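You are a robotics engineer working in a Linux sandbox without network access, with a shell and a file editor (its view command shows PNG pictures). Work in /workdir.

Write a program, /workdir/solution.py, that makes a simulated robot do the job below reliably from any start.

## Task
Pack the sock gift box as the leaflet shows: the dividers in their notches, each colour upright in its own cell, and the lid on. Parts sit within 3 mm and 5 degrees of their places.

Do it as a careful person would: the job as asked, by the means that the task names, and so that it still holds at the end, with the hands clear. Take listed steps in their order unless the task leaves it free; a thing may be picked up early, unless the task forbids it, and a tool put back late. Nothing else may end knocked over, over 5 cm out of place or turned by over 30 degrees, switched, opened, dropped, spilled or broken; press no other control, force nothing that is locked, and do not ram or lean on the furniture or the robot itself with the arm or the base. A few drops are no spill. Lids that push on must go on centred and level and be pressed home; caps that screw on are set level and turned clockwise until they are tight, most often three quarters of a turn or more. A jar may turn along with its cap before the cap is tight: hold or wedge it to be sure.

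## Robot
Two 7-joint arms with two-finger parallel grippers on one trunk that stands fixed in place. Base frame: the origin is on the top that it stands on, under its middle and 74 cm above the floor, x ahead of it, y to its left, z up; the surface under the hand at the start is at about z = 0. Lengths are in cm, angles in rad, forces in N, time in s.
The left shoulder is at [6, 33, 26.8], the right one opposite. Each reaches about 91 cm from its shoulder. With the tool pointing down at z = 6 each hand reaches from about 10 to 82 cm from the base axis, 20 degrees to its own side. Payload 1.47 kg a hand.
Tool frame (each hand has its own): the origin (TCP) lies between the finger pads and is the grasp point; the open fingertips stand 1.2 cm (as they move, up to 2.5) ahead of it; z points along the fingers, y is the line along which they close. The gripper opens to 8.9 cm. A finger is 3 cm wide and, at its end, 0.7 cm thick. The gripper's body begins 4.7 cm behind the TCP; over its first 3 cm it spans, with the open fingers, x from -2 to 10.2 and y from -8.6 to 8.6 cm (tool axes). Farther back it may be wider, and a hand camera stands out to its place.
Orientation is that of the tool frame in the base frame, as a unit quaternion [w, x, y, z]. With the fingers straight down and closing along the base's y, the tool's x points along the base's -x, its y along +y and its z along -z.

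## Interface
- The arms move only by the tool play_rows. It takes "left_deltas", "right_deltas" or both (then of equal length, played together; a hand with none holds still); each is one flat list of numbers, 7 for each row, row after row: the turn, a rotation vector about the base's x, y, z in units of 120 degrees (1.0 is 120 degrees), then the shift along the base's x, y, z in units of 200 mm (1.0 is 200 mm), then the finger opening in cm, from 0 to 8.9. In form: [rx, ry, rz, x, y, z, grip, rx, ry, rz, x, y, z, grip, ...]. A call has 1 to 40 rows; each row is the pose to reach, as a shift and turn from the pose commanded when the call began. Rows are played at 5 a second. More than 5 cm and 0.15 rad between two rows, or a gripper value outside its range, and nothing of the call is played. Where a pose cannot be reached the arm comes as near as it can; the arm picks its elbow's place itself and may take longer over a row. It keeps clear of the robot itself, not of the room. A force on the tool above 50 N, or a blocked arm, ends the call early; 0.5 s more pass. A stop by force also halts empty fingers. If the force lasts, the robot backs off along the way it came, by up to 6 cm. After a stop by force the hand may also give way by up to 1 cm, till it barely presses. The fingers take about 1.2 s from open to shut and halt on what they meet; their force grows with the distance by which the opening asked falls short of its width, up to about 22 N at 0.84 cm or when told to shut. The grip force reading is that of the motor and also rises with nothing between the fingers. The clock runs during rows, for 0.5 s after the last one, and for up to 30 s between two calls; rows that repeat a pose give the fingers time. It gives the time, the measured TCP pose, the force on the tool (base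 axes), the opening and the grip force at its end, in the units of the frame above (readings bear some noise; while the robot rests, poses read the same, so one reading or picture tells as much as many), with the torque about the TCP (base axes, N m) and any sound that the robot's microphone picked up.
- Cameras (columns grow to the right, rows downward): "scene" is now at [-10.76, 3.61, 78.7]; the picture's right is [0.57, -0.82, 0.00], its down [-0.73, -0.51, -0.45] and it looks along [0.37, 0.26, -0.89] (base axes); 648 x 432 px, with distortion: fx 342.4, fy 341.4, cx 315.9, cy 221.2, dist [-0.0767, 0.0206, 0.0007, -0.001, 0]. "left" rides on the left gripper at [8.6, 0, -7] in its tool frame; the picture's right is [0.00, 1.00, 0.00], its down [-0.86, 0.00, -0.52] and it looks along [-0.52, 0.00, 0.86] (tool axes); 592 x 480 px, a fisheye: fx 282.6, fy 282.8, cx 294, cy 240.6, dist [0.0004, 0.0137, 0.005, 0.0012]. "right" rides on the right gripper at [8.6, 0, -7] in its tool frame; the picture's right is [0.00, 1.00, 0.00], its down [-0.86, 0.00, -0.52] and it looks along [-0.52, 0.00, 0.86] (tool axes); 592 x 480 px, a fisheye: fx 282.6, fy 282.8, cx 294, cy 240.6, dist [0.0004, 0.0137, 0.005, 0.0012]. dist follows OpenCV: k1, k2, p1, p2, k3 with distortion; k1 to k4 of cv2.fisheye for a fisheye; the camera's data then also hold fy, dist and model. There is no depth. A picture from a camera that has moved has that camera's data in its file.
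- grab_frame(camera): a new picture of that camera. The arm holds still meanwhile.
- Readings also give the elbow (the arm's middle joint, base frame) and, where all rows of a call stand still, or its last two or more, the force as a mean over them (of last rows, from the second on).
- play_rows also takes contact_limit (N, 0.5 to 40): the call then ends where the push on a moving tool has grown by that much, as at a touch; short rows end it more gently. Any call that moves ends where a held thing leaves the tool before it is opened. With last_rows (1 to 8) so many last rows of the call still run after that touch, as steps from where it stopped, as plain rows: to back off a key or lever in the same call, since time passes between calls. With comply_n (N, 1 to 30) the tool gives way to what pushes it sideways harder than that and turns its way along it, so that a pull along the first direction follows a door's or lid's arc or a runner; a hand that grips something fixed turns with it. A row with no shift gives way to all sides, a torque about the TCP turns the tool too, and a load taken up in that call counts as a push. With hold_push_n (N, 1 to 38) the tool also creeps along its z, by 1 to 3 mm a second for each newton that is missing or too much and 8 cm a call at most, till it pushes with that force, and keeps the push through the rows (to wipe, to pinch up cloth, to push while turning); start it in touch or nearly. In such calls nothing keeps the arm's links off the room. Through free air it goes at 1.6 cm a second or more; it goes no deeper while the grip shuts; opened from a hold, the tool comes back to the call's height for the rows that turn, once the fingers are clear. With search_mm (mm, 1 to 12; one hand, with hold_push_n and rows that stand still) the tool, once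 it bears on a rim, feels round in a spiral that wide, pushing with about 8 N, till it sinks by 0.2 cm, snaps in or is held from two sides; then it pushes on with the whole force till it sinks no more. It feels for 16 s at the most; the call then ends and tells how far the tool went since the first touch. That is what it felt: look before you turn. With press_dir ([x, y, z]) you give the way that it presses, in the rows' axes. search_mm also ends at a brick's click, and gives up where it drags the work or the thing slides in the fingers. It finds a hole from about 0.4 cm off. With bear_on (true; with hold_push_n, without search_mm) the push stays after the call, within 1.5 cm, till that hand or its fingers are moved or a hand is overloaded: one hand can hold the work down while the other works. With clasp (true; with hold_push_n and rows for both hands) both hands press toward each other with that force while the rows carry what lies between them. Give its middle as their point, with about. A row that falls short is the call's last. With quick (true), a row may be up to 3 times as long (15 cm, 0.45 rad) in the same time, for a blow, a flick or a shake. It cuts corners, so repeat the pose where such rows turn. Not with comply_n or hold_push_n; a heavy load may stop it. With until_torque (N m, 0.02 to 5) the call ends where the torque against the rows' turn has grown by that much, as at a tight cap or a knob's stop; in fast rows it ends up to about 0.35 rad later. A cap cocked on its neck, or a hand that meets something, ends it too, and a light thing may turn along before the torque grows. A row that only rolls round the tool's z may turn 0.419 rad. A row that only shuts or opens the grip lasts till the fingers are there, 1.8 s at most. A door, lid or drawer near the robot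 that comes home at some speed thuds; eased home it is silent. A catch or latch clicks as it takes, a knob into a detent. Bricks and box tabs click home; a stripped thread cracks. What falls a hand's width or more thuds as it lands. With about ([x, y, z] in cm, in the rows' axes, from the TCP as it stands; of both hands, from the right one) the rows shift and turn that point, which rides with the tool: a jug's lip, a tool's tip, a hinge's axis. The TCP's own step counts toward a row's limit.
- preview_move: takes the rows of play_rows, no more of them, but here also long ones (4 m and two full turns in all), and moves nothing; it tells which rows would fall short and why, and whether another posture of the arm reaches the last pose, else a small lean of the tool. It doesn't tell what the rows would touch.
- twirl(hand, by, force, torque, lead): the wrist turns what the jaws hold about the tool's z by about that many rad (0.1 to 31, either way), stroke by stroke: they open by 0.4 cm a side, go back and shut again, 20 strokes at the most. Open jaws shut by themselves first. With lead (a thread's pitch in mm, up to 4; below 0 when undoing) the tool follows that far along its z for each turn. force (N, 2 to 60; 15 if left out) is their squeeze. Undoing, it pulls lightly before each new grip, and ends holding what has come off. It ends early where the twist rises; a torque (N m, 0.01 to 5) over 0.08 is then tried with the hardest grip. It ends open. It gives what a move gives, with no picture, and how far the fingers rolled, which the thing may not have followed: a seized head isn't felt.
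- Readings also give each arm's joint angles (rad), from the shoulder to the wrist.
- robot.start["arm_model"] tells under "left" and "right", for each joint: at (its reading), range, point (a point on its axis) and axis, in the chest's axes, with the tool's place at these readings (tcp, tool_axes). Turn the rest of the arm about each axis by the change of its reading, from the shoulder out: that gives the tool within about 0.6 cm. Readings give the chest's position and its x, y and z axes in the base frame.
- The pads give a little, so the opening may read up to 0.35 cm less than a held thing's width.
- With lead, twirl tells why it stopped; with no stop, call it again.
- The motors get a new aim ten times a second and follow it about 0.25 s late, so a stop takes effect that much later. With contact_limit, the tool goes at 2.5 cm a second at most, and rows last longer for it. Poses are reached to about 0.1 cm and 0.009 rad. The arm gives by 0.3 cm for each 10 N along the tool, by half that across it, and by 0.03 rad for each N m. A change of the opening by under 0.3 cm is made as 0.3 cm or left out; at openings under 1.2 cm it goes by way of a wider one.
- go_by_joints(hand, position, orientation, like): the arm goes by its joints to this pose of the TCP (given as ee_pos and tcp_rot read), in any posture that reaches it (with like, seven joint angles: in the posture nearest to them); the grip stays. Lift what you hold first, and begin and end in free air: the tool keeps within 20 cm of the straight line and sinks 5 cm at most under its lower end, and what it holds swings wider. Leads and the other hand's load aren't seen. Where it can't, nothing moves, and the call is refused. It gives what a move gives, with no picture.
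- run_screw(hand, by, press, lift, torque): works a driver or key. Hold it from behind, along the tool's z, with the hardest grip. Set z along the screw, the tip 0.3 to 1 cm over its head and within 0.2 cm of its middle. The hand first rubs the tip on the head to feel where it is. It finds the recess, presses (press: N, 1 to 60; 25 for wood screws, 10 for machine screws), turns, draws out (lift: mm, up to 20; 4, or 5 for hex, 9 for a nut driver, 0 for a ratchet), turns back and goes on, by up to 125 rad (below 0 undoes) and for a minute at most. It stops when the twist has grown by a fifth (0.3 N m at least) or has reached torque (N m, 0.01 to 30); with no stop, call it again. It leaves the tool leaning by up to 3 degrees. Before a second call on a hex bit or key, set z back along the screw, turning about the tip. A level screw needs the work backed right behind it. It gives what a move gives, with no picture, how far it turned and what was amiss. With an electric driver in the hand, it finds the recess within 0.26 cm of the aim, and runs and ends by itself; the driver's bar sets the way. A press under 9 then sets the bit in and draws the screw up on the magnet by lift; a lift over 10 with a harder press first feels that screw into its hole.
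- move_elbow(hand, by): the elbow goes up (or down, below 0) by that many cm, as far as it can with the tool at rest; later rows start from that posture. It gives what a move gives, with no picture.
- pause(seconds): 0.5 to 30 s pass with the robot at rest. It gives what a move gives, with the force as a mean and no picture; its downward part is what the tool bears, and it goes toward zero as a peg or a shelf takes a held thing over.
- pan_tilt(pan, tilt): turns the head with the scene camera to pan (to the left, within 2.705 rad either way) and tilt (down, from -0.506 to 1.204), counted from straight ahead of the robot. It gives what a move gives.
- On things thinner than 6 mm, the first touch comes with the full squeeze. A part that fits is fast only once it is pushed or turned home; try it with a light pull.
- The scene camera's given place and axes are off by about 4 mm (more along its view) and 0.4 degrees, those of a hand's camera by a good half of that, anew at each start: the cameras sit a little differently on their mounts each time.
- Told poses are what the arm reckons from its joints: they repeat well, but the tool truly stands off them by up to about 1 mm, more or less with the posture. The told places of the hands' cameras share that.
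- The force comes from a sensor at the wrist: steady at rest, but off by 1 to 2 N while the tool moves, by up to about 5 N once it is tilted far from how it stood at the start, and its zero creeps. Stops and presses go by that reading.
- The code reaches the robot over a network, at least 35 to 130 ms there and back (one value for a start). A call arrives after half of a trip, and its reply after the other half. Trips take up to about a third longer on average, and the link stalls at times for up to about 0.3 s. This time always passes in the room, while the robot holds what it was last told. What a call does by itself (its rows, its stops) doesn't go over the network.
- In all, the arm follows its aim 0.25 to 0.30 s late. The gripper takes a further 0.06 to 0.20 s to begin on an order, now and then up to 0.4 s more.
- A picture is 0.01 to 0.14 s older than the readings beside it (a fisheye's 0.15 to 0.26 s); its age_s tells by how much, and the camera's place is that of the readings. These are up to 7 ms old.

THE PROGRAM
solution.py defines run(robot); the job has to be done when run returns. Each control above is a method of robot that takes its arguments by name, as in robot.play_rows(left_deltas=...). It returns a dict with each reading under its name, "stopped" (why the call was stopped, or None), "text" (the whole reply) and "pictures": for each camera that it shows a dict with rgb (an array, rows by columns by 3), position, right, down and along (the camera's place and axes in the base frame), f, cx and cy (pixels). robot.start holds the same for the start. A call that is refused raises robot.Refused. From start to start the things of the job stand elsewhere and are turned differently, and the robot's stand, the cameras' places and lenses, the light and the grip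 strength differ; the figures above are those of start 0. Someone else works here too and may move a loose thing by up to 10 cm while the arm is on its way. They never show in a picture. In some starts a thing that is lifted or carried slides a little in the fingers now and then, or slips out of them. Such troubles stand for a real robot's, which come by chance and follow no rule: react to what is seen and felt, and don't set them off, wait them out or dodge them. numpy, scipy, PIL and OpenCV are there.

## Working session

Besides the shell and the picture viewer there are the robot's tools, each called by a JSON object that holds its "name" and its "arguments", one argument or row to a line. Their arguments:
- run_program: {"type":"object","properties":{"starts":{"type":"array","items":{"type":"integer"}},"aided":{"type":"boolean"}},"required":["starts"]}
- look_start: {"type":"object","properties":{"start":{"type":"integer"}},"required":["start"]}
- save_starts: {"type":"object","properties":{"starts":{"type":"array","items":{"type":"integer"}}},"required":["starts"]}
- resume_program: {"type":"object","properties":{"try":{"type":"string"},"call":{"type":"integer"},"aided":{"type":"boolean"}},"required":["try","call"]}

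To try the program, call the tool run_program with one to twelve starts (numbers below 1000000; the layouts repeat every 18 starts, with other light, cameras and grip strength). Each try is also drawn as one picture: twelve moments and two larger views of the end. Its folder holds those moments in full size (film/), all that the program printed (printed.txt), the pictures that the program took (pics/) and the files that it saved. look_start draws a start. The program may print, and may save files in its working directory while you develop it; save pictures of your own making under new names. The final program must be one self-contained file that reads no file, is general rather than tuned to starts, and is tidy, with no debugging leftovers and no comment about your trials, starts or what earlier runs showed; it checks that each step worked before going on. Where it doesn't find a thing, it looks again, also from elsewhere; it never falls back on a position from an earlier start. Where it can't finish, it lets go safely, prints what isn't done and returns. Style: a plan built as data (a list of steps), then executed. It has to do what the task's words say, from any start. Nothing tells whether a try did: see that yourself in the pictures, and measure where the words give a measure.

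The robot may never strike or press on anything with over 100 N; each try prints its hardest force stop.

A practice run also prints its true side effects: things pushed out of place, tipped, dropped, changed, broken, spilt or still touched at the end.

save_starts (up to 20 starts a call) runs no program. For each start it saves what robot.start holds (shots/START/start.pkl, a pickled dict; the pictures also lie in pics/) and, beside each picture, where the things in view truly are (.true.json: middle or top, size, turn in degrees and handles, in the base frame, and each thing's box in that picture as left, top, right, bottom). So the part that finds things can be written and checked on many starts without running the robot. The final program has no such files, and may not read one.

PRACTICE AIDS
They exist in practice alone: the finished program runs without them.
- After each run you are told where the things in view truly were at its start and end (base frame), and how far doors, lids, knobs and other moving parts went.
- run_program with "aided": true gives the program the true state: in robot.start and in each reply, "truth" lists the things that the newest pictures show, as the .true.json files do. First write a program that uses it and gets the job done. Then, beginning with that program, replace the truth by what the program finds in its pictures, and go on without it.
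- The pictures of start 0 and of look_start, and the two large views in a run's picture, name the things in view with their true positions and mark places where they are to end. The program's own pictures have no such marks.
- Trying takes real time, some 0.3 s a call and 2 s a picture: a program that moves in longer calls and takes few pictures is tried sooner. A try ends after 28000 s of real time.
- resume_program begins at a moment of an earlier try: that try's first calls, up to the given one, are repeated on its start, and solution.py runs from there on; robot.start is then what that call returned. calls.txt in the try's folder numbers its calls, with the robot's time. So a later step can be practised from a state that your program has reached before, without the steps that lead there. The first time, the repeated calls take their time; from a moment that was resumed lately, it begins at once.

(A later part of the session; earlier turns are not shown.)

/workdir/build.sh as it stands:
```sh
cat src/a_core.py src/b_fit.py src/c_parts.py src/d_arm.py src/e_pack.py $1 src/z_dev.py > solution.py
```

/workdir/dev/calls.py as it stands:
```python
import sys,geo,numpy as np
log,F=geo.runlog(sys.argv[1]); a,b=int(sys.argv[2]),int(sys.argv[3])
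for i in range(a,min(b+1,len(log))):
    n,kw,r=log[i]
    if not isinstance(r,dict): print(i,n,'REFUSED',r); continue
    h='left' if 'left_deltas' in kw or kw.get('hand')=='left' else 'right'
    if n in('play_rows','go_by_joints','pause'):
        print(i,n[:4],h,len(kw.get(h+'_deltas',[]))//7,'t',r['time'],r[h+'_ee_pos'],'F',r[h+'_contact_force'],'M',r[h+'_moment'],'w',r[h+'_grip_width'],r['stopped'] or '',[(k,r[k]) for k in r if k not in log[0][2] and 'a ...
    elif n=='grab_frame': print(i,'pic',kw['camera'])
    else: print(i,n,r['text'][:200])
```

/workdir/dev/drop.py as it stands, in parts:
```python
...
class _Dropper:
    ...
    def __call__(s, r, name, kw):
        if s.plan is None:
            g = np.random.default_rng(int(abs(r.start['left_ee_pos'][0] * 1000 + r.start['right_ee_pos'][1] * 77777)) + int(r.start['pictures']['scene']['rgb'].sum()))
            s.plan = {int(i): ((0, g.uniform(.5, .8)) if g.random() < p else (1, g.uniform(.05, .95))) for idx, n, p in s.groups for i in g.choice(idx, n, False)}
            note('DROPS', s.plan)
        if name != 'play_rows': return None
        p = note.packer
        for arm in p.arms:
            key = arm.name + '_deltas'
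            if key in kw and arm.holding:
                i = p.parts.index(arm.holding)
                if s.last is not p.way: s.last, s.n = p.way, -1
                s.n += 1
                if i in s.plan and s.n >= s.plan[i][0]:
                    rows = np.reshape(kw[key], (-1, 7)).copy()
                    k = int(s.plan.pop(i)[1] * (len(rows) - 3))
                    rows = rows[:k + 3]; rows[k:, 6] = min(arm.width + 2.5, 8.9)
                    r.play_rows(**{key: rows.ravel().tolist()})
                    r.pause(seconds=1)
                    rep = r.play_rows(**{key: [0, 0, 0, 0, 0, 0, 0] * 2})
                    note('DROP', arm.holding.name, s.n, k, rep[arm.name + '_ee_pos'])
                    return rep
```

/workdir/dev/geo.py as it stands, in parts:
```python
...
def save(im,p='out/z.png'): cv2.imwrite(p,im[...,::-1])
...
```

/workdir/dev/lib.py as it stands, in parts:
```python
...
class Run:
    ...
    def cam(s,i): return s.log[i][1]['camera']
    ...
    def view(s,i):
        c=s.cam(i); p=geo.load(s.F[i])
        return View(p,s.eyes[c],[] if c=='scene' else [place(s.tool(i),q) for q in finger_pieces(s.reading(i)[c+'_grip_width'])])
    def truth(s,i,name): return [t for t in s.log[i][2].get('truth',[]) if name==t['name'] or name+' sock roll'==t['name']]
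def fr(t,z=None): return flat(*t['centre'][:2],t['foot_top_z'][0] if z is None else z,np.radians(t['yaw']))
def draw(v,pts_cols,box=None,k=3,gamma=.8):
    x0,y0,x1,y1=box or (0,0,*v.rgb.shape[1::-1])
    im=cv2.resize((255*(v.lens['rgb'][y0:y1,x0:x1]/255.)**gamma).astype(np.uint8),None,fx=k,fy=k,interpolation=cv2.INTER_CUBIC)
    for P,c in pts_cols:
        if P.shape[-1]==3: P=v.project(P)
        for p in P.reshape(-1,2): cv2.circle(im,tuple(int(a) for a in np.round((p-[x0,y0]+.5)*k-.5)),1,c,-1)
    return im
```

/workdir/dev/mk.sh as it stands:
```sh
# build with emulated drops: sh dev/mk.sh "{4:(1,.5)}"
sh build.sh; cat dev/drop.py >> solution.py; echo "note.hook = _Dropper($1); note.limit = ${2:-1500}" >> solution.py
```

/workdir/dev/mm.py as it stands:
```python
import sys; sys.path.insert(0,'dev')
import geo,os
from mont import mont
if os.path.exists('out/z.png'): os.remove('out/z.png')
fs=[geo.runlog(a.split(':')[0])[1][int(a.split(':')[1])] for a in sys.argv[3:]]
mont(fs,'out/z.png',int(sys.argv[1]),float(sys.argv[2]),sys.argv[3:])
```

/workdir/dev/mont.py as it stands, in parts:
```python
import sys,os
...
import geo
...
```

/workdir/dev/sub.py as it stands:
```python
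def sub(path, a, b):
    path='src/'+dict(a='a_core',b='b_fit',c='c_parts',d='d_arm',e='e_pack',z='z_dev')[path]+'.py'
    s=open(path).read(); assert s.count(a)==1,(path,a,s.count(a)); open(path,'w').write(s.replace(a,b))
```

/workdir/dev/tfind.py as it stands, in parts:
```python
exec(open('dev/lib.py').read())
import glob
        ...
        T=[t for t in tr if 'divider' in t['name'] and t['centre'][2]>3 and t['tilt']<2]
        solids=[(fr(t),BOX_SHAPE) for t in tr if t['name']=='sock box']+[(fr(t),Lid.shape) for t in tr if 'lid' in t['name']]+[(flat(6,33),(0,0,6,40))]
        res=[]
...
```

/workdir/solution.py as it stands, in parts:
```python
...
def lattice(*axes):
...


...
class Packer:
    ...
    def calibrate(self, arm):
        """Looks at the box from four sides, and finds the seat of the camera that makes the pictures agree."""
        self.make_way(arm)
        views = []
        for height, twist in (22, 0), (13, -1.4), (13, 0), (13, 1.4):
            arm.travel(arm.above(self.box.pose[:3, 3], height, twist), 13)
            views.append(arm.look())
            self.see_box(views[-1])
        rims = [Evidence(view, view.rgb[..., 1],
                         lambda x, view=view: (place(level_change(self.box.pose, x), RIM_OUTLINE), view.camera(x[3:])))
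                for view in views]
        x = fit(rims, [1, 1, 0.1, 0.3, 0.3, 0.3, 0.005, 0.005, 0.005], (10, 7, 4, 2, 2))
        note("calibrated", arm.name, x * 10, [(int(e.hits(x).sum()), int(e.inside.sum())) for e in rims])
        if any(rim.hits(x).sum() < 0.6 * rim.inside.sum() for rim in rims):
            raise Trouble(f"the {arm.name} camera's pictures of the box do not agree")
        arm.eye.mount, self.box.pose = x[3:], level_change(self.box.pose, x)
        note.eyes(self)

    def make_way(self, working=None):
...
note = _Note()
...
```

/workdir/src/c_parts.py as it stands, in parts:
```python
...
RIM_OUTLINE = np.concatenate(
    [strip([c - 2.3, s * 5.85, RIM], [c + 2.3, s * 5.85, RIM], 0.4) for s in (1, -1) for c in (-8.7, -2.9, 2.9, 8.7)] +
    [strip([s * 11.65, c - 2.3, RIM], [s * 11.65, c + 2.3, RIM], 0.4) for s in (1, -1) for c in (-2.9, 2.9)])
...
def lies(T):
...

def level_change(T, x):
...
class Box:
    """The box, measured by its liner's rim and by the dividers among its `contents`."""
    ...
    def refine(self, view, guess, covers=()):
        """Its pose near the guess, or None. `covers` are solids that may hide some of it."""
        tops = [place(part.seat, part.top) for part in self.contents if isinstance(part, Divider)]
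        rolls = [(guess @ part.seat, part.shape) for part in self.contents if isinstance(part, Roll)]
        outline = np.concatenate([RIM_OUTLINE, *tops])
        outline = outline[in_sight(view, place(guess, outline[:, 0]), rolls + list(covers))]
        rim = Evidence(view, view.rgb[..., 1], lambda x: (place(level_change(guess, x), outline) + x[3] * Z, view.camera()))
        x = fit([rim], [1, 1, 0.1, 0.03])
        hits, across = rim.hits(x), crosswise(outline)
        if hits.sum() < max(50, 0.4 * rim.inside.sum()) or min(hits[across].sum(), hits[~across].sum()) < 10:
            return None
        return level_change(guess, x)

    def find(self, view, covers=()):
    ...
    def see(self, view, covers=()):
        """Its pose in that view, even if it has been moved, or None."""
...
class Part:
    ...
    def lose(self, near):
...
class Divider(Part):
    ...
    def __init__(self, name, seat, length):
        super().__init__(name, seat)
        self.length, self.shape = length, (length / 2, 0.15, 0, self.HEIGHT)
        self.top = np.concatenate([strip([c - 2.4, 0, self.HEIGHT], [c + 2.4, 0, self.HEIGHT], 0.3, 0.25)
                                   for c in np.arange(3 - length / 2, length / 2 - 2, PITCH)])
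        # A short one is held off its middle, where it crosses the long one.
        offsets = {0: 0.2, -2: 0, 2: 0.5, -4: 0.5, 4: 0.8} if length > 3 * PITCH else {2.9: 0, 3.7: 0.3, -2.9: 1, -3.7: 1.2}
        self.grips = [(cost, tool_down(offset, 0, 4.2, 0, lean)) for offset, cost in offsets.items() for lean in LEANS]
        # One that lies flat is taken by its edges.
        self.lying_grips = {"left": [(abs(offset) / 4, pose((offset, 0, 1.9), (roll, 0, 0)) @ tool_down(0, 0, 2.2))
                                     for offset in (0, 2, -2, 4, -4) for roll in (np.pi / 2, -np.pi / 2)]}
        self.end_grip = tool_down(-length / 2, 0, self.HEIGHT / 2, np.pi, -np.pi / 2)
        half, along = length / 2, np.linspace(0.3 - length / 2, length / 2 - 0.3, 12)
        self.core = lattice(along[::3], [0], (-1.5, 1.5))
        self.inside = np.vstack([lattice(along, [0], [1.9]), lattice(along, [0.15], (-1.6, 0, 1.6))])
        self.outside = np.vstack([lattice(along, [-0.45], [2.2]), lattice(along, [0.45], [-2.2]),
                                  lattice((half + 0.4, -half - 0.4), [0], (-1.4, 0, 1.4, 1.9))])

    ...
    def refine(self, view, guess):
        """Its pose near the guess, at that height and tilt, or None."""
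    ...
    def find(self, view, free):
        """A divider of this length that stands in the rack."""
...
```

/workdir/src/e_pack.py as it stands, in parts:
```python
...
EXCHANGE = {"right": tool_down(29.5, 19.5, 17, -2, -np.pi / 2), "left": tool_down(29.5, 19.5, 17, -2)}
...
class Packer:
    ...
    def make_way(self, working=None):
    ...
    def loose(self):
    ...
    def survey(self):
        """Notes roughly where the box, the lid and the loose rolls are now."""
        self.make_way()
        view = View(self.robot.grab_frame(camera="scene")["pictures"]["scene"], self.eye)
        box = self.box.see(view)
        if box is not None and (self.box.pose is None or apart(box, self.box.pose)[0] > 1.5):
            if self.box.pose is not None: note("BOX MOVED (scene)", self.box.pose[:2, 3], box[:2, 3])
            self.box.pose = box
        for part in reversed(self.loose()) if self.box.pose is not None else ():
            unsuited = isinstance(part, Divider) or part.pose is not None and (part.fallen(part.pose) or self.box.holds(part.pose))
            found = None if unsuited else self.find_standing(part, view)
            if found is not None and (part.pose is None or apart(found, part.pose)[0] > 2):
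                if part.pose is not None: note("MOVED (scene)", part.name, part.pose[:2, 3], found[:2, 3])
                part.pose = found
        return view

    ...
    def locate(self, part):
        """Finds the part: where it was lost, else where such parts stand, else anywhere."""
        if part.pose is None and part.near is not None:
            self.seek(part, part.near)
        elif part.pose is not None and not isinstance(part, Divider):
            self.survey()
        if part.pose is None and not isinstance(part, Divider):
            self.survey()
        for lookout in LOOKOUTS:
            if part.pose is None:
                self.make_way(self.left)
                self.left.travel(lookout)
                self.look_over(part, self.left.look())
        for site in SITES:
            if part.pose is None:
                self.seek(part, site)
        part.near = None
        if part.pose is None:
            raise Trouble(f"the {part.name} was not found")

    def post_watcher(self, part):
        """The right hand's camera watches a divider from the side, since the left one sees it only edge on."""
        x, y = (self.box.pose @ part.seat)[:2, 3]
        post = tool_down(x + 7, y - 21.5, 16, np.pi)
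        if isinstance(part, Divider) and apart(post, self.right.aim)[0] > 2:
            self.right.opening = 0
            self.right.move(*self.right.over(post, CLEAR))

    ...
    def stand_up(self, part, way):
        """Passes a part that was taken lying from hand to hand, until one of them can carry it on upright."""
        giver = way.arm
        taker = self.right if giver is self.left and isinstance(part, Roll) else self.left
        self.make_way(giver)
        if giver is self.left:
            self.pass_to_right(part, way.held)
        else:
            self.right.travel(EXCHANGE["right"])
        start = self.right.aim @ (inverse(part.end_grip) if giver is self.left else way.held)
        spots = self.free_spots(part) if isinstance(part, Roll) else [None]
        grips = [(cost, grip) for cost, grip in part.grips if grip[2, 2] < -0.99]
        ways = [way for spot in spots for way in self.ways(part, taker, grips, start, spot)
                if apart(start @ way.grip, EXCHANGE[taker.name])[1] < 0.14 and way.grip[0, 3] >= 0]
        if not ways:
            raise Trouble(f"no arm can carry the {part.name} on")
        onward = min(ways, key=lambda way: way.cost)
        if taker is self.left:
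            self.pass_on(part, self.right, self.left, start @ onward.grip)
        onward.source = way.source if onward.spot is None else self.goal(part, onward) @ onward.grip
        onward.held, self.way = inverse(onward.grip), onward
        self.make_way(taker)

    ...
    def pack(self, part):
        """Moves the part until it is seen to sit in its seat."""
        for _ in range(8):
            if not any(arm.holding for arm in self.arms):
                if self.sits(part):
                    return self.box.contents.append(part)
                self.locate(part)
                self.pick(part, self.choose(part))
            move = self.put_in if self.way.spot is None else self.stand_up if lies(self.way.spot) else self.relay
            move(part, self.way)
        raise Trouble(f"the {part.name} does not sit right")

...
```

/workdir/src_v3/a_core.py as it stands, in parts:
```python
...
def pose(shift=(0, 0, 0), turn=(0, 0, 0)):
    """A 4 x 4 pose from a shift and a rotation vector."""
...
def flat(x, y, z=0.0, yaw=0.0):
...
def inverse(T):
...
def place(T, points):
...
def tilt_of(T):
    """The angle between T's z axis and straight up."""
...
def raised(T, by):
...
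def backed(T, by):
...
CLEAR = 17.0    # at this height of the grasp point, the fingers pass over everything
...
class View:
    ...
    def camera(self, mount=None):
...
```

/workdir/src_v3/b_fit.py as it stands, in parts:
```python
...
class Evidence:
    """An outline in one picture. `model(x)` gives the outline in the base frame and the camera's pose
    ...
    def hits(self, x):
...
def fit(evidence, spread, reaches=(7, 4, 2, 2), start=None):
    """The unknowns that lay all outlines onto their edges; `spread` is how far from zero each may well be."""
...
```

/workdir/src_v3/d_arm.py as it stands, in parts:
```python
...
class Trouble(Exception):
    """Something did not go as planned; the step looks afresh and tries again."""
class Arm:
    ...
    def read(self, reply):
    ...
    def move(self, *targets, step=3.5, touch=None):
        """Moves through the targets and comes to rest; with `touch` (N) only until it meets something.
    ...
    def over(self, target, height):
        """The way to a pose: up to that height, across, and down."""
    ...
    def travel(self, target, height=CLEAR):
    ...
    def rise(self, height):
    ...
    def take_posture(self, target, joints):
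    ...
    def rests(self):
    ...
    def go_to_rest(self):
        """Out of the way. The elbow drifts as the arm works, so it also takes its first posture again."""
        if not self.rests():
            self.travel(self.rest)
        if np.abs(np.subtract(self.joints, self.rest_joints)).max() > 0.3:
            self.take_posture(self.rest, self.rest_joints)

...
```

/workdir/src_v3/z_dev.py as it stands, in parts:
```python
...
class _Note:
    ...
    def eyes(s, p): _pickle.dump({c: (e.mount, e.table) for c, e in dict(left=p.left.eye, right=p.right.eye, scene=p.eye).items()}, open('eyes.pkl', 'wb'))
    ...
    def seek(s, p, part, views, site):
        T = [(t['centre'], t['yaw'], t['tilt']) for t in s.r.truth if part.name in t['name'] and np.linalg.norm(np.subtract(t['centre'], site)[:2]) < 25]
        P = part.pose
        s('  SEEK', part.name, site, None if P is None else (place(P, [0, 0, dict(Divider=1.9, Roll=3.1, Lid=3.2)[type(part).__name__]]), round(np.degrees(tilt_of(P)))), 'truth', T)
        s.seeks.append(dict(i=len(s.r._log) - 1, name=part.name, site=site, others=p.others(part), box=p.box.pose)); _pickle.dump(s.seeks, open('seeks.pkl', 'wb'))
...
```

```bash
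cd /workdir; cat > dev/n.sh <<'E'
# notable lines of a run's notes
for d in runs/$1*; do echo "== $d"; grep -E "STOP|TROUBLE|MOVED|FAILED|none|None|SEEK|seek|RECHECK|DROP |at grip|relay$3" $d/notes.txt | sed 's/divider//; s/truth/T/; s/  */ /g' | cut -c1-${2:-150}; done
E
python - <<'E'
exec(open('dev/sub.py').read())
sub('z',"T = [(t['centre'], t['yaw'], t['tilt']) for t in s.r.truth if part.name in t['name'] and np.linalg.norm(np.subtract(t['centre'], site)[:2]) < 25]",
"T = [(t['centre'], t['yaw'], t['tilt']) for t in s.r.truth if part.name in t['name'] and np.linalg.norm(np.subtract(t['centre'], site)[:2]) < 25 and t['centre'][2] != 2.3]")
E
sh dev/n.sh 021 230
```

```text
== runs/021_start24
73 DROP short 0 6 [21.93, 50.68, 13.2]
74 TROUBLE the short slipped from the fingers
96 SEEK short [21.93 50.68 13.2 ] (([17.1 , 50.64, 3.1 ]), 0) T [([14.7, 52.3, 3.1], -126.0, 0), ([17.3, 50.4, 3.1], -126.0, 8), ([19.0, 49.5, 2.9], -126.0, 74)]
150 SEEK short [28 30 0] (([14.59, 52.27, 3.1 ]), 0) T [([25.5, 13.9, 2.3], -170.0, 0), ([18.8, 49.5, 2.5], -127.0, 90)]
200 seek 0.69 1122
200 SEEK short [28 30 0] (([19.21, 49.21, 2.55]), 91) T [([24.2, 19.6, 2.3], -171.0, 0), ([25.1, 13.8, 2.3], -170.0, 0), ([19.1, 49.2, 2.5], -127.0, 90)]
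203 short left cost 0.1 relay
219 TROUBLE no arm can carry the short on
232 TROUBLE the right arm was stopped on its way
248 seek 0.77 7518
248 SEEK short [29.69 19.42 18.85] (([33.35, 24.06, 0.19]), 93) T [([24.2, 19.6, 2.3], -171.0, 0), ([25.1, 13.8, 2.3], -170.0, 0), ([33.3, 24.0, 0.2], 85.0, 90)]
249 TROUBLE no arm reaches the short and its place
263 seek 0.88 8999
263 SEEK short [31.46 24.21 0.29] (([33.35, 24.06, 0.15]), 91) T [([24.2, 19.6, 2.3], -171.0, 0), ([25.1, 13.8, 2.3], -170.0, 0), ([33.3, 24.0, 0.2], 85.0, 90)]
264 TROUBLE no arm reaches the short and its place
278 seek 0.88 8857
278 SEEK short [31.46 24.22 0.17] (([33.35, 24.04, 0.14]), 91) T [([24.2, 19.6, 2.3], -171.0, 0), ([25.1, 13.8, 2.3], -170.0, 0), ([33.3, 24.0, 0.2], 85.0, 90)]
279 TROUBLE no arm reaches the short and its place
293 seek 0.89 8848
293 SEEK short [31.45 24.2 0.16] (([33.34, 24.05, 0.16]), 91) T [([24.2, 19.6, 2.3], -171.0, 0), ([25.1, 13.8, 2.3], -170.0, 0), ([33.3, 24.0, 0.2], 85.0, 90)]
294 TROUBLE no arm reaches the short and its place
294 FAILED _only_s ['short divider']
== runs/021_start25
41 DROP long 0 4 [20.85, 51.16, 11.4]
42 TROUBLE the long slipped from the fingers
64 SEEK long [20.85 51.16 11.4 ] (([22.02, 49.46, 3.1 ]), 0) T [([22.0, 49.4, 3.1], -52.0, 0)]
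== runs/021_start26
19 TROUBLE the box is not in sight
56 DROP long 0 4 [23.89, 50.24, 11.45]
57 TROUBLE the long slipped from the fingers
80 SEEK long [23.89 50.24 11.45] (([24.65, 52.01, 3.1 ]), 0) T [([24.6, 52.1, 3.1], -111.0, 0)]
== runs/021_start27
103 TROUBLE the short slipped from the fingers
125 seek 0.78 16517
125 SEEK short [28.26 54.98 13.22] (([25.5 , 53.35, 2.82]), 77) T [([23.8, 53.9, 3.1], -116.0, 8), ([25.6, 53.2, 2.9], -116.0, 74)]
127 TROUBLE no arm reaches the short and its place
145 seek 0.77 16097
145 SEEK short [27.16 52.54 2.37] (([25.51, 53.37, 2.87]), 77) T [([23.8, 53.9, 3.1], -116.0, 8), ([25.6, 53.2, 2.9], -116.0, 74)]
147 TROUBLE no arm reaches the short and its place
165 seek 0.78 15950
165 SEEK short [27.17 52.56 2.43] (([25.5 , 53.35, 2.82]), 77) T [([23.8, 53.9, 3.1], -116.0, 8), ([25.6, 53.2, 2.9], -116.0, 74)]
167 TROUBLE no arm reaches the short and its place
185 seek 0.78 16023
185 SEEK short [27.16 52.54 2.38] (([25.51, 53.37, 2.88]), 76) T [([23.8, 53.9, 3.1], -116.0, 8), ([25.6, 53.2, 2.9], -116.0, 74)]
187 TROUBLE no arm reaches the short and its place
205 seek 0.78 16113
205 SEEK short [27.17 52.57 2.43] (([25.51, 53.37, 2.86]), 77) T [([23.8, 53.9, 3.1], -116.0, 8), ([25.6, 53.2, 2.9], -116.0, 74)]
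207 TROUBLE no arm reaches the short and its place
207 FAILED _only_s ['short divider']
== runs/021_start28
102 DROP short 0 5 [30.35, 52.15, 12.27]
103 TROUBLE the short slipped from the fingers
125 seek 0.96 18477
125 SEEK short [30.35 52.15 12.27] (([29.97, 48.98, 2.75]), 75) T [([28.2, 48.0, 3.1], -66.0, 8), ([29.9, 48.9, 2.9], -66.0, 73)]
127 TROUBLE no arm reaches the short and its place
144 seek 0.96 19514
144 SEEK short [31.65 49.72 2.27] (([29.97, 48.99, 2.69]), 76) T [([28.2, 48.0, 3.1], -66.0, 8), ([29.9, 48.9, 2.9], -66.0, 73)]
146 TROUBLE no arm reaches the short and its place
163 seek 0.96 19316
163 SEEK short [31.66 49.73 2.24] (([30. , 49. , 2.78]), 76) T [([28.2, 48.0, 3.1], -66.0, 8), ([29.9, 48.9, 2.9], -66.0, 73)]
165 TROUBLE no arm reaches the short and its place
182 seek 0.96 19604
182 SEEK short [31.69 49.74 2.32] (([29.98, 49. , 2.72]), 76) T [([28.2, 48.0, 3.1], -66.0, 8), ([29.9, 48.9, 2.9], -66.0, 73)]
184 TROUBLE no arm reaches the short and its place
201 seek 0.96 19765
201 SEEK short [31.67 49.74 2.26] (([29.96, 49. , 2.73]), 76) T [([28.2, 48.0, 3.1], -66.0, 8), ([29.9, 48.9, 2.9], -66.0, 73)]
203 TROUBLE no arm reaches the short and its place
203 FAILED _only_s ['short divider']
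== runs/021_start29
134 DROP short 1 4 [27.02, 40.65, 12.52]
135 TROUBLE the short slipped from the fingers
159 seek 0.76 4359
159 SEEK short [27.02 40.65 12.52] (([23.41, 43.06, 1.69]), 95) T [([23.4, 43.1, 1.7], -137.0, 97), ([23.0, 21.0, 2.3], -170.0, 0)]
162 short left cost 1.6 relay
178 TROUBLE no arm can carry the short on
190 TROUBLE the right arm was stopped on its way
206 seek 0.68 4889
206 SEEK short [29.33 19.63 19.01] (([31.77, 23.88, 1.11]), 53) T [([31.7, 23.9, 1.2], 89.0, 57), ([23.0, 20.9, 2.3], -170.0, 0), ([23.9, 15.2, 2.3], -170.0, 0)]
207 TROUBLE no arm reaches the short and its place
221 seek 0.74 5707
221 SEEK short [30.25 23.91 -0.03] (([31.76, 23.86, 1.2 ]), 54) T [([31.7, 23.9, 1.2], 89.0, 57), ([23.0, 20.9, 2.3], -170.0, 0), ([23.9, 15.2, 2.3], -170.0, 0)]
222 TROUBLE no arm reaches the short and its place
236 seek 0.72 5582
236 SEEK short [30.22 23.88 0.08] (([31.77, 23.84, 1.22]), 55) T [([31.7, 23.9, 1.2], 89.0, 57), ([23.0, 20.9, 2.3], -170.0, 0), ([23.9, 15.2, 2.3], -170.0, 0)]
237 TROUBLE no arm reaches the short and its place
237 FAILED _only_s ['short divider']
== runs/021_start30
131 DROP short 0 4 [24.72, 61.69, 11.39]
132 TROUBLE the short slipped from the fingers
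154 SEEK short [24.72 61.69 11.39] (([25.3 , 59.09, 3.1 ]), 0) T [([25.4, 59.0, 3.1], -78.0, 0)]
== runs/021_start31
102 DROP short 0 6 [30.01, 59.16, 13.19]
103 TROUBLE the short slipped from the fingers
125 SEEK short [30.01 59.16 13.19] (([29.8 , 56.94, 3.1 ]), 0) T [([23.5, 55.6, 3.1], -84.0, 0), ([30.0, 56.9, 3.1], -84.0, 7)]
```

```bash
cd /workdir && python dev/calls.py 21_24 204 234 j | cut -c1-330; awk '$1<=22' runs/021_start26/notes.txt | cut -c1-200
```

```text
204 play left 10 t 399.1 [19.14, 49.33, 17.01] F [0.1, -0.4, -0.6] M [0.06, 0.03, -0.01] w 5.0   [0.117, -0.459, -0.778, 2.532, 2.782, -0.979, 0.538]
205 play left 15 t 402.7 [19.17, 49.31, 10.73] F [0.2, -0.3, -0.2] M [0.06, 0.05, 0.0] w 5.0   [0.201, -0.3, -0.944, 2.611, 2.808, -0.744, 0.457]
206 play left 9 t 405.1 [19.16, 49.29, 7.25] F [0.4, -0.1, -0.2] M [0.02, 0.08, 0.0] w 5.0   [0.415, -0.204, -1.201, 2.635, 2.84, -0.607, 0.403]
207 play left 15 t 408.1 [19.21, 49.28, 4.65] F [-0.1, 0.0, 0.9] M [0.05, 0.05, 0.0] w 5.0 stopped in row 13 (left hand): the force on the tool changed by as much as was asked; the commanded pose now lies on the row's line, as far along as the tool got [('stopped in row 13 (left hand)', "the force on the tool changed by as much 
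208 play left 3 t 409.3 [19.21, 49.25, 4.78] F [0.1, -0.1, -0.5] M [0.02, 0.02, 0.0] w 5.0   [0.784, -0.262, -1.515, 2.669, 2.662, -0.545, 0.621]
209 play left 3 t 411.1 [19.23, 49.23, 4.84] F [0.0, 0.2, -0.1] M [-0.03, 0.01, -0.01] w 3.81   [0.782, -0.271, -1.517, 2.665, 2.662, -0.552, 0.618]
210 play left 11 t 413.9 [19.17, 49.23, 12.58] F [0.2, 0.3, -0.7] M [-0.03, 0.04, -0.01] w 3.77   [0.374, -0.487, -1.005, 2.613, 2.635, -0.874, 0.698]
211 play left 23 t 419.1 [32.15, 30.05, 19.24] F [0.4, 0.2, -0.6] M [-0.03, 0.07, 0.0] w 3.77   [1.688, -0.602, -1.169, 2.337, 2.55, -1.162, -0.663]
212 play left 7 t 421.1 [32.08, 24.9, 19.22] F [0.1, -0.1, -0.6] M [0.02, 0.03, 0.0] w 3.77   [1.965, -0.637, -1.23, 2.304, 2.508, -1.197, -0.906]
213 play right 26 t 428.3 [27.0, 14.04, 17.02] F [4.1, -2.4, -1.1] M [0.17, -0.04, 0.71] w 3.48   [-0.037, 0.358, 1.11, 2.698, 3.047, 1.269, -1.827]
214 play right 15 t 431.9 [29.53, 19.47, 17.02] F [3.7, -2.2, -1.2] M [0.17, -0.06, 0.65] w 3.48   [0.103, 0.524, 0.993, 2.485, 3.03, 1.18, -1.925]
215 play right 3 t 433.9 [29.49, 19.48, 16.99] F [3.3, -1.5, -0.9] M [-0.14, -0.22, 0.66] w 0.33   [0.105, 0.515, 0.993, 2.484, 3.037, 1.166, -1.934]
216 play left 3 t 435.2 [32.02, 24.9, 19.22] F [0.0, -0.1, -0.4] M [0.02, 0.02, -0.01] w 4.14   [1.958, -0.637, -1.222, 2.309, 2.506, -1.194, -0.902]
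217 play left 3 t 436.8 [32.02, 24.89, 19.22] F [0.1, -0.1, -0.6] M [0.03, 0.03, -0.01] w 5.77   [1.958, -0.637, -1.222, 2.309, 2.506, -1.194, -0.902]
218 play left 9 t 439.2 [32.2, 24.77, 25.27] F [-0.1, -0.1, -0.5] M [0.02, 0.0, -0.01] w 5.77   [1.927, -0.648, -1.112, 2.178, 2.566, -1.358, -0.934]
219 play right 33 t 445.2 [29.69, 19.42, 16.95] F [3.8, -2.3, -1.4] M [0.2, -0.05, 0.67] w 0.3  [('right hand out of reach, approached as far as the arm can', 'row 27 (row 27: joint 5, 7 at its end (1 is at the shoulder); short by 0.2 cm and 0.052 rad)')] [0.438, 0.358, 0.672, 2.487, 3.06, 1.185, -3.06]
220 paus right 0 t 447.3 [29.68, 19.42, 16.94] F [3.9, -2.2, -1.1] M [0.17, -0.04, 0.68] w 0.3   [0.436, 0.358, 0.674, 2.487, 3.06, 1.185, -3.06]
221 play left 3 t 448.5 [32.2, 24.77, 25.26] F [0.1, 0.0, -0.5] M [0.0, 0.03, -0.01] w 5.77   [1.927, -0.648, -1.112, 2.178, 2.566, -1.358, -0.934]
222 play right 3 t 449.7 [29.68, 19.42, 16.94] F [3.8, -2.3, -1.2] M [0.18, -0.04, 0.66] w 0.3   [0.436, 0.358, 0.674, 2.487, 3.06, 1.185, -3.06]
223 play right 5 t 451.3 [29.67, 19.43, 16.81] F [4.1, -2.1, -1.2] M [0.17, -0.03, 0.7] w 0.3   [0.438, 0.363, 0.672, 2.485, 3.058, 1.189, -3.063]
224 play right 11 t 454.4 [29.65, 19.39, 11.43] F [3.9, -2.1, -0.9] M [0.13, -0.03, 0.66] w 0.3   [0.644, 0.515, 0.45, 2.457, 3.026, 1.335, -3.061]
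225 play right 20 t 457.2 [29.68, 19.47, 9.85] F [3.6, -2.7, 0.5] M [0.0, 0.04, 0.66] w 0.3 stopped in row 11 (right hand): the force on the tool changed by as much as was asked; the commanded pose now lies on the row's line, as far along as the tool got [('stopped in row 11 (right hand)', "the force on the tool changed by as mu
226 play right 3 t 458.9 [29.69, 19.46, 9.83] F [4.1, -2.5, 1.9] M [-0.11, 0.08, 0.71] w 0.81   [0.677, 0.564, 0.414, 2.44, 3.023, 1.365, -3.067]
227 play right 3 t 460.5 [29.69, 19.45, 9.86] F [3.9, -2.7, 2.0] M [-0.12, 0.08, 0.69] w 1.81   [0.677, 0.565, 0.414, 2.44, 3.021, 1.37, -3.067]
228 play right 9 t 462.9 [29.75, 19.38, 18.8] F [3.8, -2.3, -1.2] M [0.18, -0.05, 0.67] w 1.81   [0.326, 0.314, 0.785, 2.491, 3.063, 1.134, -3.06]
229 play right 3 t 464.1 [29.76, 19.38, 18.89] F [3.9, -2.4, -1.2] M [0.18, -0.05, 0.69] w 1.81   [0.326, 0.311, 0.787, 2.491, 3.065, 1.131, -3.058]
230 play left 23 t 469.3 [16.93, 60.55, 22.41] F [0.1, -0.3, -0.3] M [0.05, 0.03, -0.01] w 5.77   [0.478, -0.565, -1.253, 2.168, 2.576, -1.234, 0.098]
231 play left 6 t 471.1 [11.17, 62.49, 22.01] F [-0.1, 0.2, -0.5] M [-0.01, 0.0, -0.01] w 5.77   [0.284, -0.56, -1.267, 2.171, 2.567, -1.22, 0.25]
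232 play right 29 t 472.4 [34.49, 14.57, 19.66] F [3.7, -2.0, -0.9] M [0.18, 0.02, 0.62] w 1.81  [('right hand out of reach, approached as far as the arm can', 'row 4 (row 4: joint 5, 7 at its end (1 is at the shoulder); short by 3.1 cm and 0.087 rad)')] [-0.225, 0.246, 1.211, 2.515, 3.053, 0.895, -3.058]
233 paus right 0 t 474.5 [34.48, 14.57, 19.66] F [3.7, -2.2, -0.9] M [0.18, 0.02, 0.64] w 1.81   [-0.223, 0.246, 1.211, 2.517, 3.053, 0.897, -3.058]
234 play left 3 t 475.7 [11.18, 62.48, 22.02] F [-0.2, 0.1, -0.4] M [-0.01, -0.02, 0.0] w 5.77   [0.284, -0.56, -1.267, 2.171, 2.567, -1.22, 0.25]
0 DROPS {0: (0, 0.6188464833334888)}
19 TROUBLE the box is not in sight
```

View /workdir/runs/021_start24/film.png

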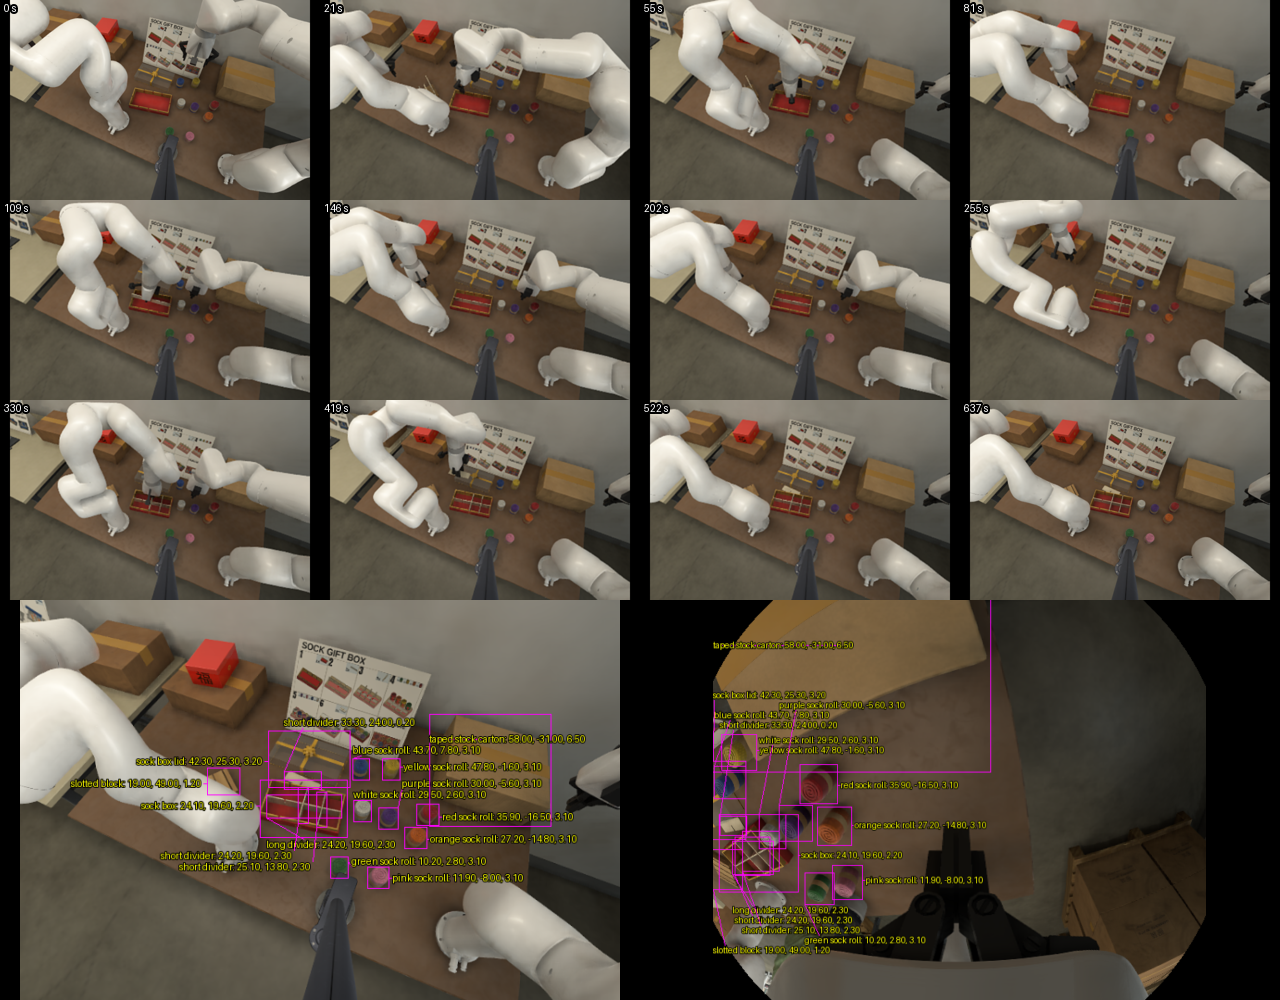

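```bash
cd /workdir && python dev/calls.py 21_26 1 24 | cut -c1-100 | grep -v paus; python dev/mm.py 4 0.6 21_26:5 21_26:7 21_26:9 21_26:11 21_26:13 21_26:15 2>&1 | tail -1
```

```text
1 play left 5 t 1.6 [37.94, 41.04, 32.97] F [0.0, 0.0, -0.1] M [0.0, 0.0, 0.0] w 8.88  
2 play right 8 t 3.9 [46.32, 0.24, 32.97] F [0.1, 0.2, 0.0] M [-0.03, 0.02, -0.01] w 8.88  
3 go_b right 0 t 7.5 [36.86, -41.33, 28.03] F [0.2, 0.2, 0.0] M [-0.02, 0.03, -0.01] w 8.88  
4 go_b left 0 t 10.1 [12.11, 67.96, 33.0] F [-0.2, -0.1, -0.2] M [0.01, -0.03, 0.0] w 8.88  
5 go_b left 0 t 16.4 [11.22, 62.53, 21.97] F [-0.3, 0.2, 0.0] M [-0.02, -0.04, 0.01] w 8.88  
6 pan_tilt time: 17.6
left_ee_pos: [11.23, 62.53, 21.97]
left_tcp_rot: [0.001, -0.461, 0.887, 0.0]
left_contact_force: [-0.2, 0.2, 0.2]
left_moment: [-0.03, -0.03, 0.0]
left_grip_width: 8.88
left_finger_force: 0
7 pic scene
8 play right 32 t 26.1 [25.14, 24.48, 22.0] F [0.1, 0.1, 0.0] M [-0.01, 0.01, -0.01] w 8.88  
9 pic right
10 play right 16 t 30.2 [24.98, 23.98, 13.0] F [0.3, 0.1, -0.2] M [-0.02, 0.04, -0.01] w 8.88  
11 pic right
12 play right 16 t 34.3 [25.34, 24.16, 12.98] F [0.0, -0.1, -0.2] M [0.02, 0.01, -0.01] w 8.88  
13 pic right
14 play right 16 t 38.3 [25.01, 23.92, 13.02] F [0.1, 0.2, 0.1] M [-0.03, 0.01, -0.01] w 8.88  
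15 pic right
16 play right 23 t 44.5 [44.75, -28.48, 25.28] F [0.1, 0.3, 0.1] M [-0.05, 0.02, -0.01] w 8.88  
17 play right 10 t 47.2 [36.87, -41.29, 28.0] F [0.3, 0.2, -0.1] M [-0.03, 0.05, -0.01] w 8.88  
18 go_b right 0 t 48.5 [36.89, -41.26, 28.05] F [0.2, 0.2, -0.1] M [-0.04, 0.03, -0.01] w 8.88  
19 pic scene
21 play left 3 t 52.7 [11.23, 62.52, 21.97] F [-0.3, 0.2, 0.0] M [-0.03, -0.04, 0.01] w 8.88  
22 play right 3 t 54.0 [36.9, -41.27, 28.06] F [0.2, 0.3, 0.1] M [-0.04, 0.02, -0.01] w 8.88  
23 play right 32 t 61.0 [24.97, 23.94, 21.96] F [0.1, 0.2, 0.1] M [-0.03, 0.0, -0.01] w 8.88  
24 pic right
KeyError: 5
```

```bash
cd /workdir && cat > /tmp/t.py <<'E'
exec(open('dev/lib.py').read())
R=Run('21_26'); ims=[]
for i in (9,11,13,15):
    v=R.view(i); v.eye.mount=np.zeros(6)
    t=R.truth(i,'sock box')[0]; T=fr(t); b=Box()
    F=b.refine(v,T); print(i,t['centre'],None if F is None else F[:3,3], b.find(v) is not None)
    ims.append(draw(v,[(place(T,RIM_OUTLINE[:,0]),(0,255,0))],k=1))
print(R.eyes['right'].table)
geo.save(np.vstack([np.hstack(ims[:2]),np.hstack(ims[2:])]))
E
python /tmp/t.py; grep calib runs/021_start26/notes.txt
```

```text
9 [25.2, 23.9, 2.2] [24.988 23.935  0.   ] True
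11 [25.2, 23.9, 2.2] [25.349 24.139  0.   ] True
13 [25.2, 23.9, 2.2] [25.003 23.948  0.   ] True
15 [25.2, 23.9, 2.2] None False
[106.907  78.425  58.604]
30 calibrated right [-2.68  2.47 -0.01  2.29  1.61 -2.23 -0.02  0.   -0.01] [(311, 312), (294, 296), (297, 299), (279, 288)]
41 calibrated left [-0.38 -0.14 -0.01 -1.45 -2.53  2.79 -0.02  0.    0.01] [(312, 312), (290, 290), (288, 288), (286, 289)]
```

View /workdir/out/z.png

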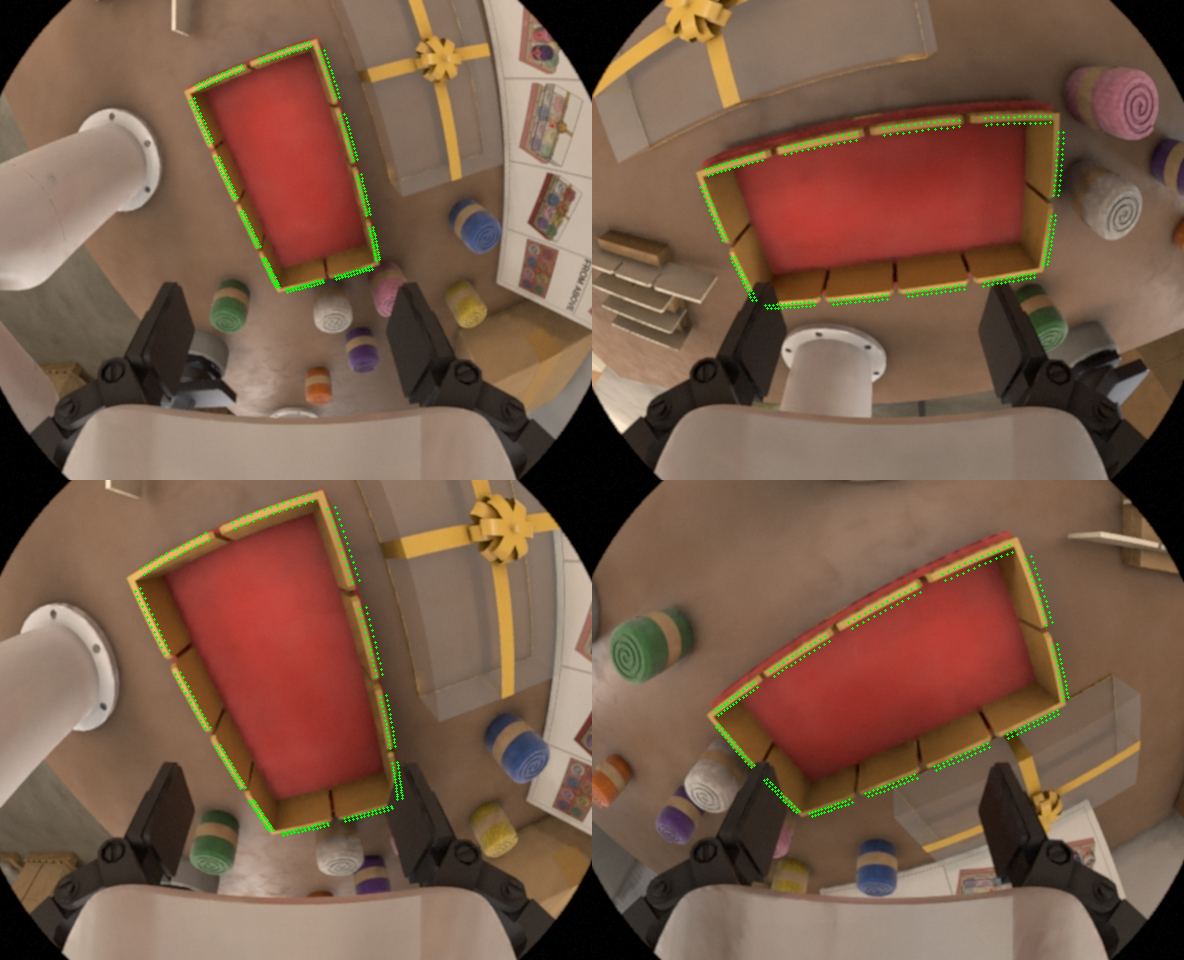

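```bash
cd /workdir && cat > /tmp/p.py <<'E'
exec(open('dev/sub.py').read())
sub('c','x = fit([rim], [1, 1, 0.1, 0.03])','x = fit([rim], [1, 1, 0.1, 0.03 if view.eye.mount.any() else 0.5], (10, 7, 4, 2, 2))')
sub('d','''        if not self.rests():
            self.travel(self.rest)
        if np.abs''','''        if not self.rests() and (tilt_of(self.aim) < 2 or not self.move(*self.over(self.rest, CLEAR))):
            self.rise(33)
        if np.abs''')
sub('d','''        """Out of the way. The elbow drifts as the arm works, so it also takes its first posture again."""''',
'''        """Out of the way, by its joints if the hand is level or cannot go straight. The elbow drifts as the arm works,
        so it also takes its first posture again."""''')
sub('e','''        self.make_way(giver)
        if giver is self.left:
''','''        self.make_way()
        self.right.take_posture(raised(backed(EXCHANGE["right"], 6), 16), [1.14, 0, 0, 2.4, 0, -0.9, 0])
        if giver is self.left:
''')
sub('c','''for offset in (0, 2, -2, 4, -4) for roll in (np.pi / 2, -np.pi / 2)]}''','''for offset in range(-8, 9, 2) if abs(offset) < length / 2 - 1.5 for roll in (np.pi / 2, -np.pi / 2)]}''')
sub('e','''        part.near = None
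        if part.pose is None:
            raise Trouble(f"the {part.name} was not found")
''','''        part.near = None
        if part.pose is None:
            raise Trouble(f"the {part.name} was not found")

    def prefer_standing(self, part):
        """A fallen divider may lean on its neighbour, so a like one that still stands goes first."""
        for other in self.loose():
            if isinstance(other, Divider) and other.shape == part.shape and other.pose is not None and lies(part.pose) > lies(other.pose):
                fallen, part.pose = part.pose, other.pose
                other.lose(fallen)
''')
sub('e','''                self.locate(part)
''','''                self.locate(part)
                self.prefer_standing(part)
''')
E
python /tmp/p.py; sh build.sh; cat > dev/tcal.py <<'E'
exec(open('dev/lib.py').read())
import glob
g=np.random.default_rng(0); bad=0;tot=0; E=[]
for d in sorted(sum((glob.glob('runs/'+a+'*') for a in sys.argv[1:]),[])):
    n=d.split('/')[1]; n=f"{int(n[:3])}_{int(n.split('start')[1])}"
    R=Run(n)
    for h in ('left','right'):
        idx=[i for i in sorted(R.F) if i and R.cam(i)==h][:4]
        true=R.eyes[h].mount.copy(); V=[R.view(i) for i in idx]; C=[v.camera() for v in V]; T0=fr(R.truth(idx[0],'sock box')[0])
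        for k in range(4):
            err=g.normal(size=6)*[.3,.3,.45,.005,.005,.005]
            R.eyes[h].mount=np.zeros(6)
            for v,c in zip(V,C): v.told=c@inverse(pose(err[:3],err[3:]))
            b=Box(); b.pose=T0@flat(*g.normal(size=2)*.5); ok=True
            for v in V:
                F=b.see(v)
                if F is None: ok=False; break
                b.pose=F
            tot+=1
            if ok:
                rims=[Evidence(v,v.rgb[...,1],lambda x,v=v:(place(level_change(b.pose,x),RIM_OUTLINE),v.camera(x[3:]))) for v in V]
                x=fit(rims,[1,1,.1,.3,.3,.3,.005,.005,.005],(10,7,4,2,2))
                ok=all(r.hits(x).sum()>=.6*r.inside.sum() for r in rims)
                if ok: E.append(x[3:]-err)
                else: print('  joint',end='')
            if not ok: bad+=1; print(n,h,err)
print(tot,bad,np.abs(E).max(0))
E
python dev/tcal.py 020 021
```

```text
  joint20_20 left [ 0.421  0.345 -1.064  0.006  0.002  0.002]
  joint20_23 right [-0.413  0.6    0.426 -0.002 -0.004 -0.005]
  joint21_31 left [ 0.668 -0.016  0.542 -0.001  0.002  0.002]
112 3 [0.101 0.067 0.024 0.003 0.006 0.009]
```

```bash
cd /workdir && sed -i 's/(10,7,4,2,2))/(18,13,9,6,4,2,2))/' dev/tcal.py && python dev/tcal.py 020 021
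```

```text
  joint21_31 left [ 0.668 -0.016  0.542 -0.001  0.002  0.002]
112 1 [0.101 0.068 0.024 0.003 0.006 0.009]
```

```bash
cd /workdir && cat > /tmp/p.py <<'E'
exec(open('dev/sub.py').read())
sub('e','''        x = fit(rims, [1, 1, 0.1, 0.3, 0.3, 0.3, 0.005, 0.005, 0.005], (10, 7, 4, 2, 2))
        note("calibrated", arm.name, x * 10, [(int(e.hits(x).sum()), int(e.inside.sum())) for e in rims])
        if any(rim.hits(x).sum() < 0.6 * rim.inside.sum() for rim in rims):
            raise Trouble(f"the {arm.name} camera's pictures of the box do not agree")
        arm.eye.mount, self.box.pose = x[3:], level_change(self.box.pose, x)
        note.eyes(self)
''','''        for shift in lattice((0, 0.5, -0.5), (0, 0.5, -0.5)):
            x = fit(rims, [1, 1, 0.1, 0.3, 0.3, 0.3, 0.005, 0.005, 0.005], (13, 9, 6, 4, 2, 2), [0, 0, 0, *shift, 0, 0, 0, 0])
            note("calibrated", arm.name, x * 10, [(int(e.hits(x).sum()), int(e.inside.sum())) for e in rims])
            if all(rim.hits(x).sum() > 0.7 * rim.inside.sum() for rim in rims):
                arm.eye.mount, self.box.pose = x[3:], level_change(self.box.pose, x)
                note.eyes(self)
                return
        raise Trouble(f"the {arm.name} camera's pictures of the box do not agree")
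''')
E
python /tmp/p.py; grep -h calibrated runs/0{16,17,18,19,20,21}*/notes.txt | python -c "
import sys,re
r=[int(a)/int(b) for l in sys.stdin for a,b in re.findall(r'\((\d+), (\d+)\)',l)]; print(sorted(r)[:6],len(r))"
cat > dev/mkd.sh <<'E'
sh dev/mk.sh "$1" $2
cat >> solution.py <<'F'
_pack = Packer.pack
def _only_dividers(s, part):
    if isinstance(part, Divider): return _pack(s, part)
Packer.pack = _only_dividers; Packer.recheck = lambda s: None
F
python -c "import ast;ast.parse(open('solution.py').read())"
E
sed -i 's/g.uniform(.5, .8)/g.uniform(.65, 1)/' dev/drop.py; sh dev/mkd.sh "[(range(0,4),2,.8)]" 900
```

```text
[0.852233676975945, 0.8689655172413793, 0.8689655172413793, 0.9307958477508651, 0.9489795918367347, 0.9551724137931035] 280
```

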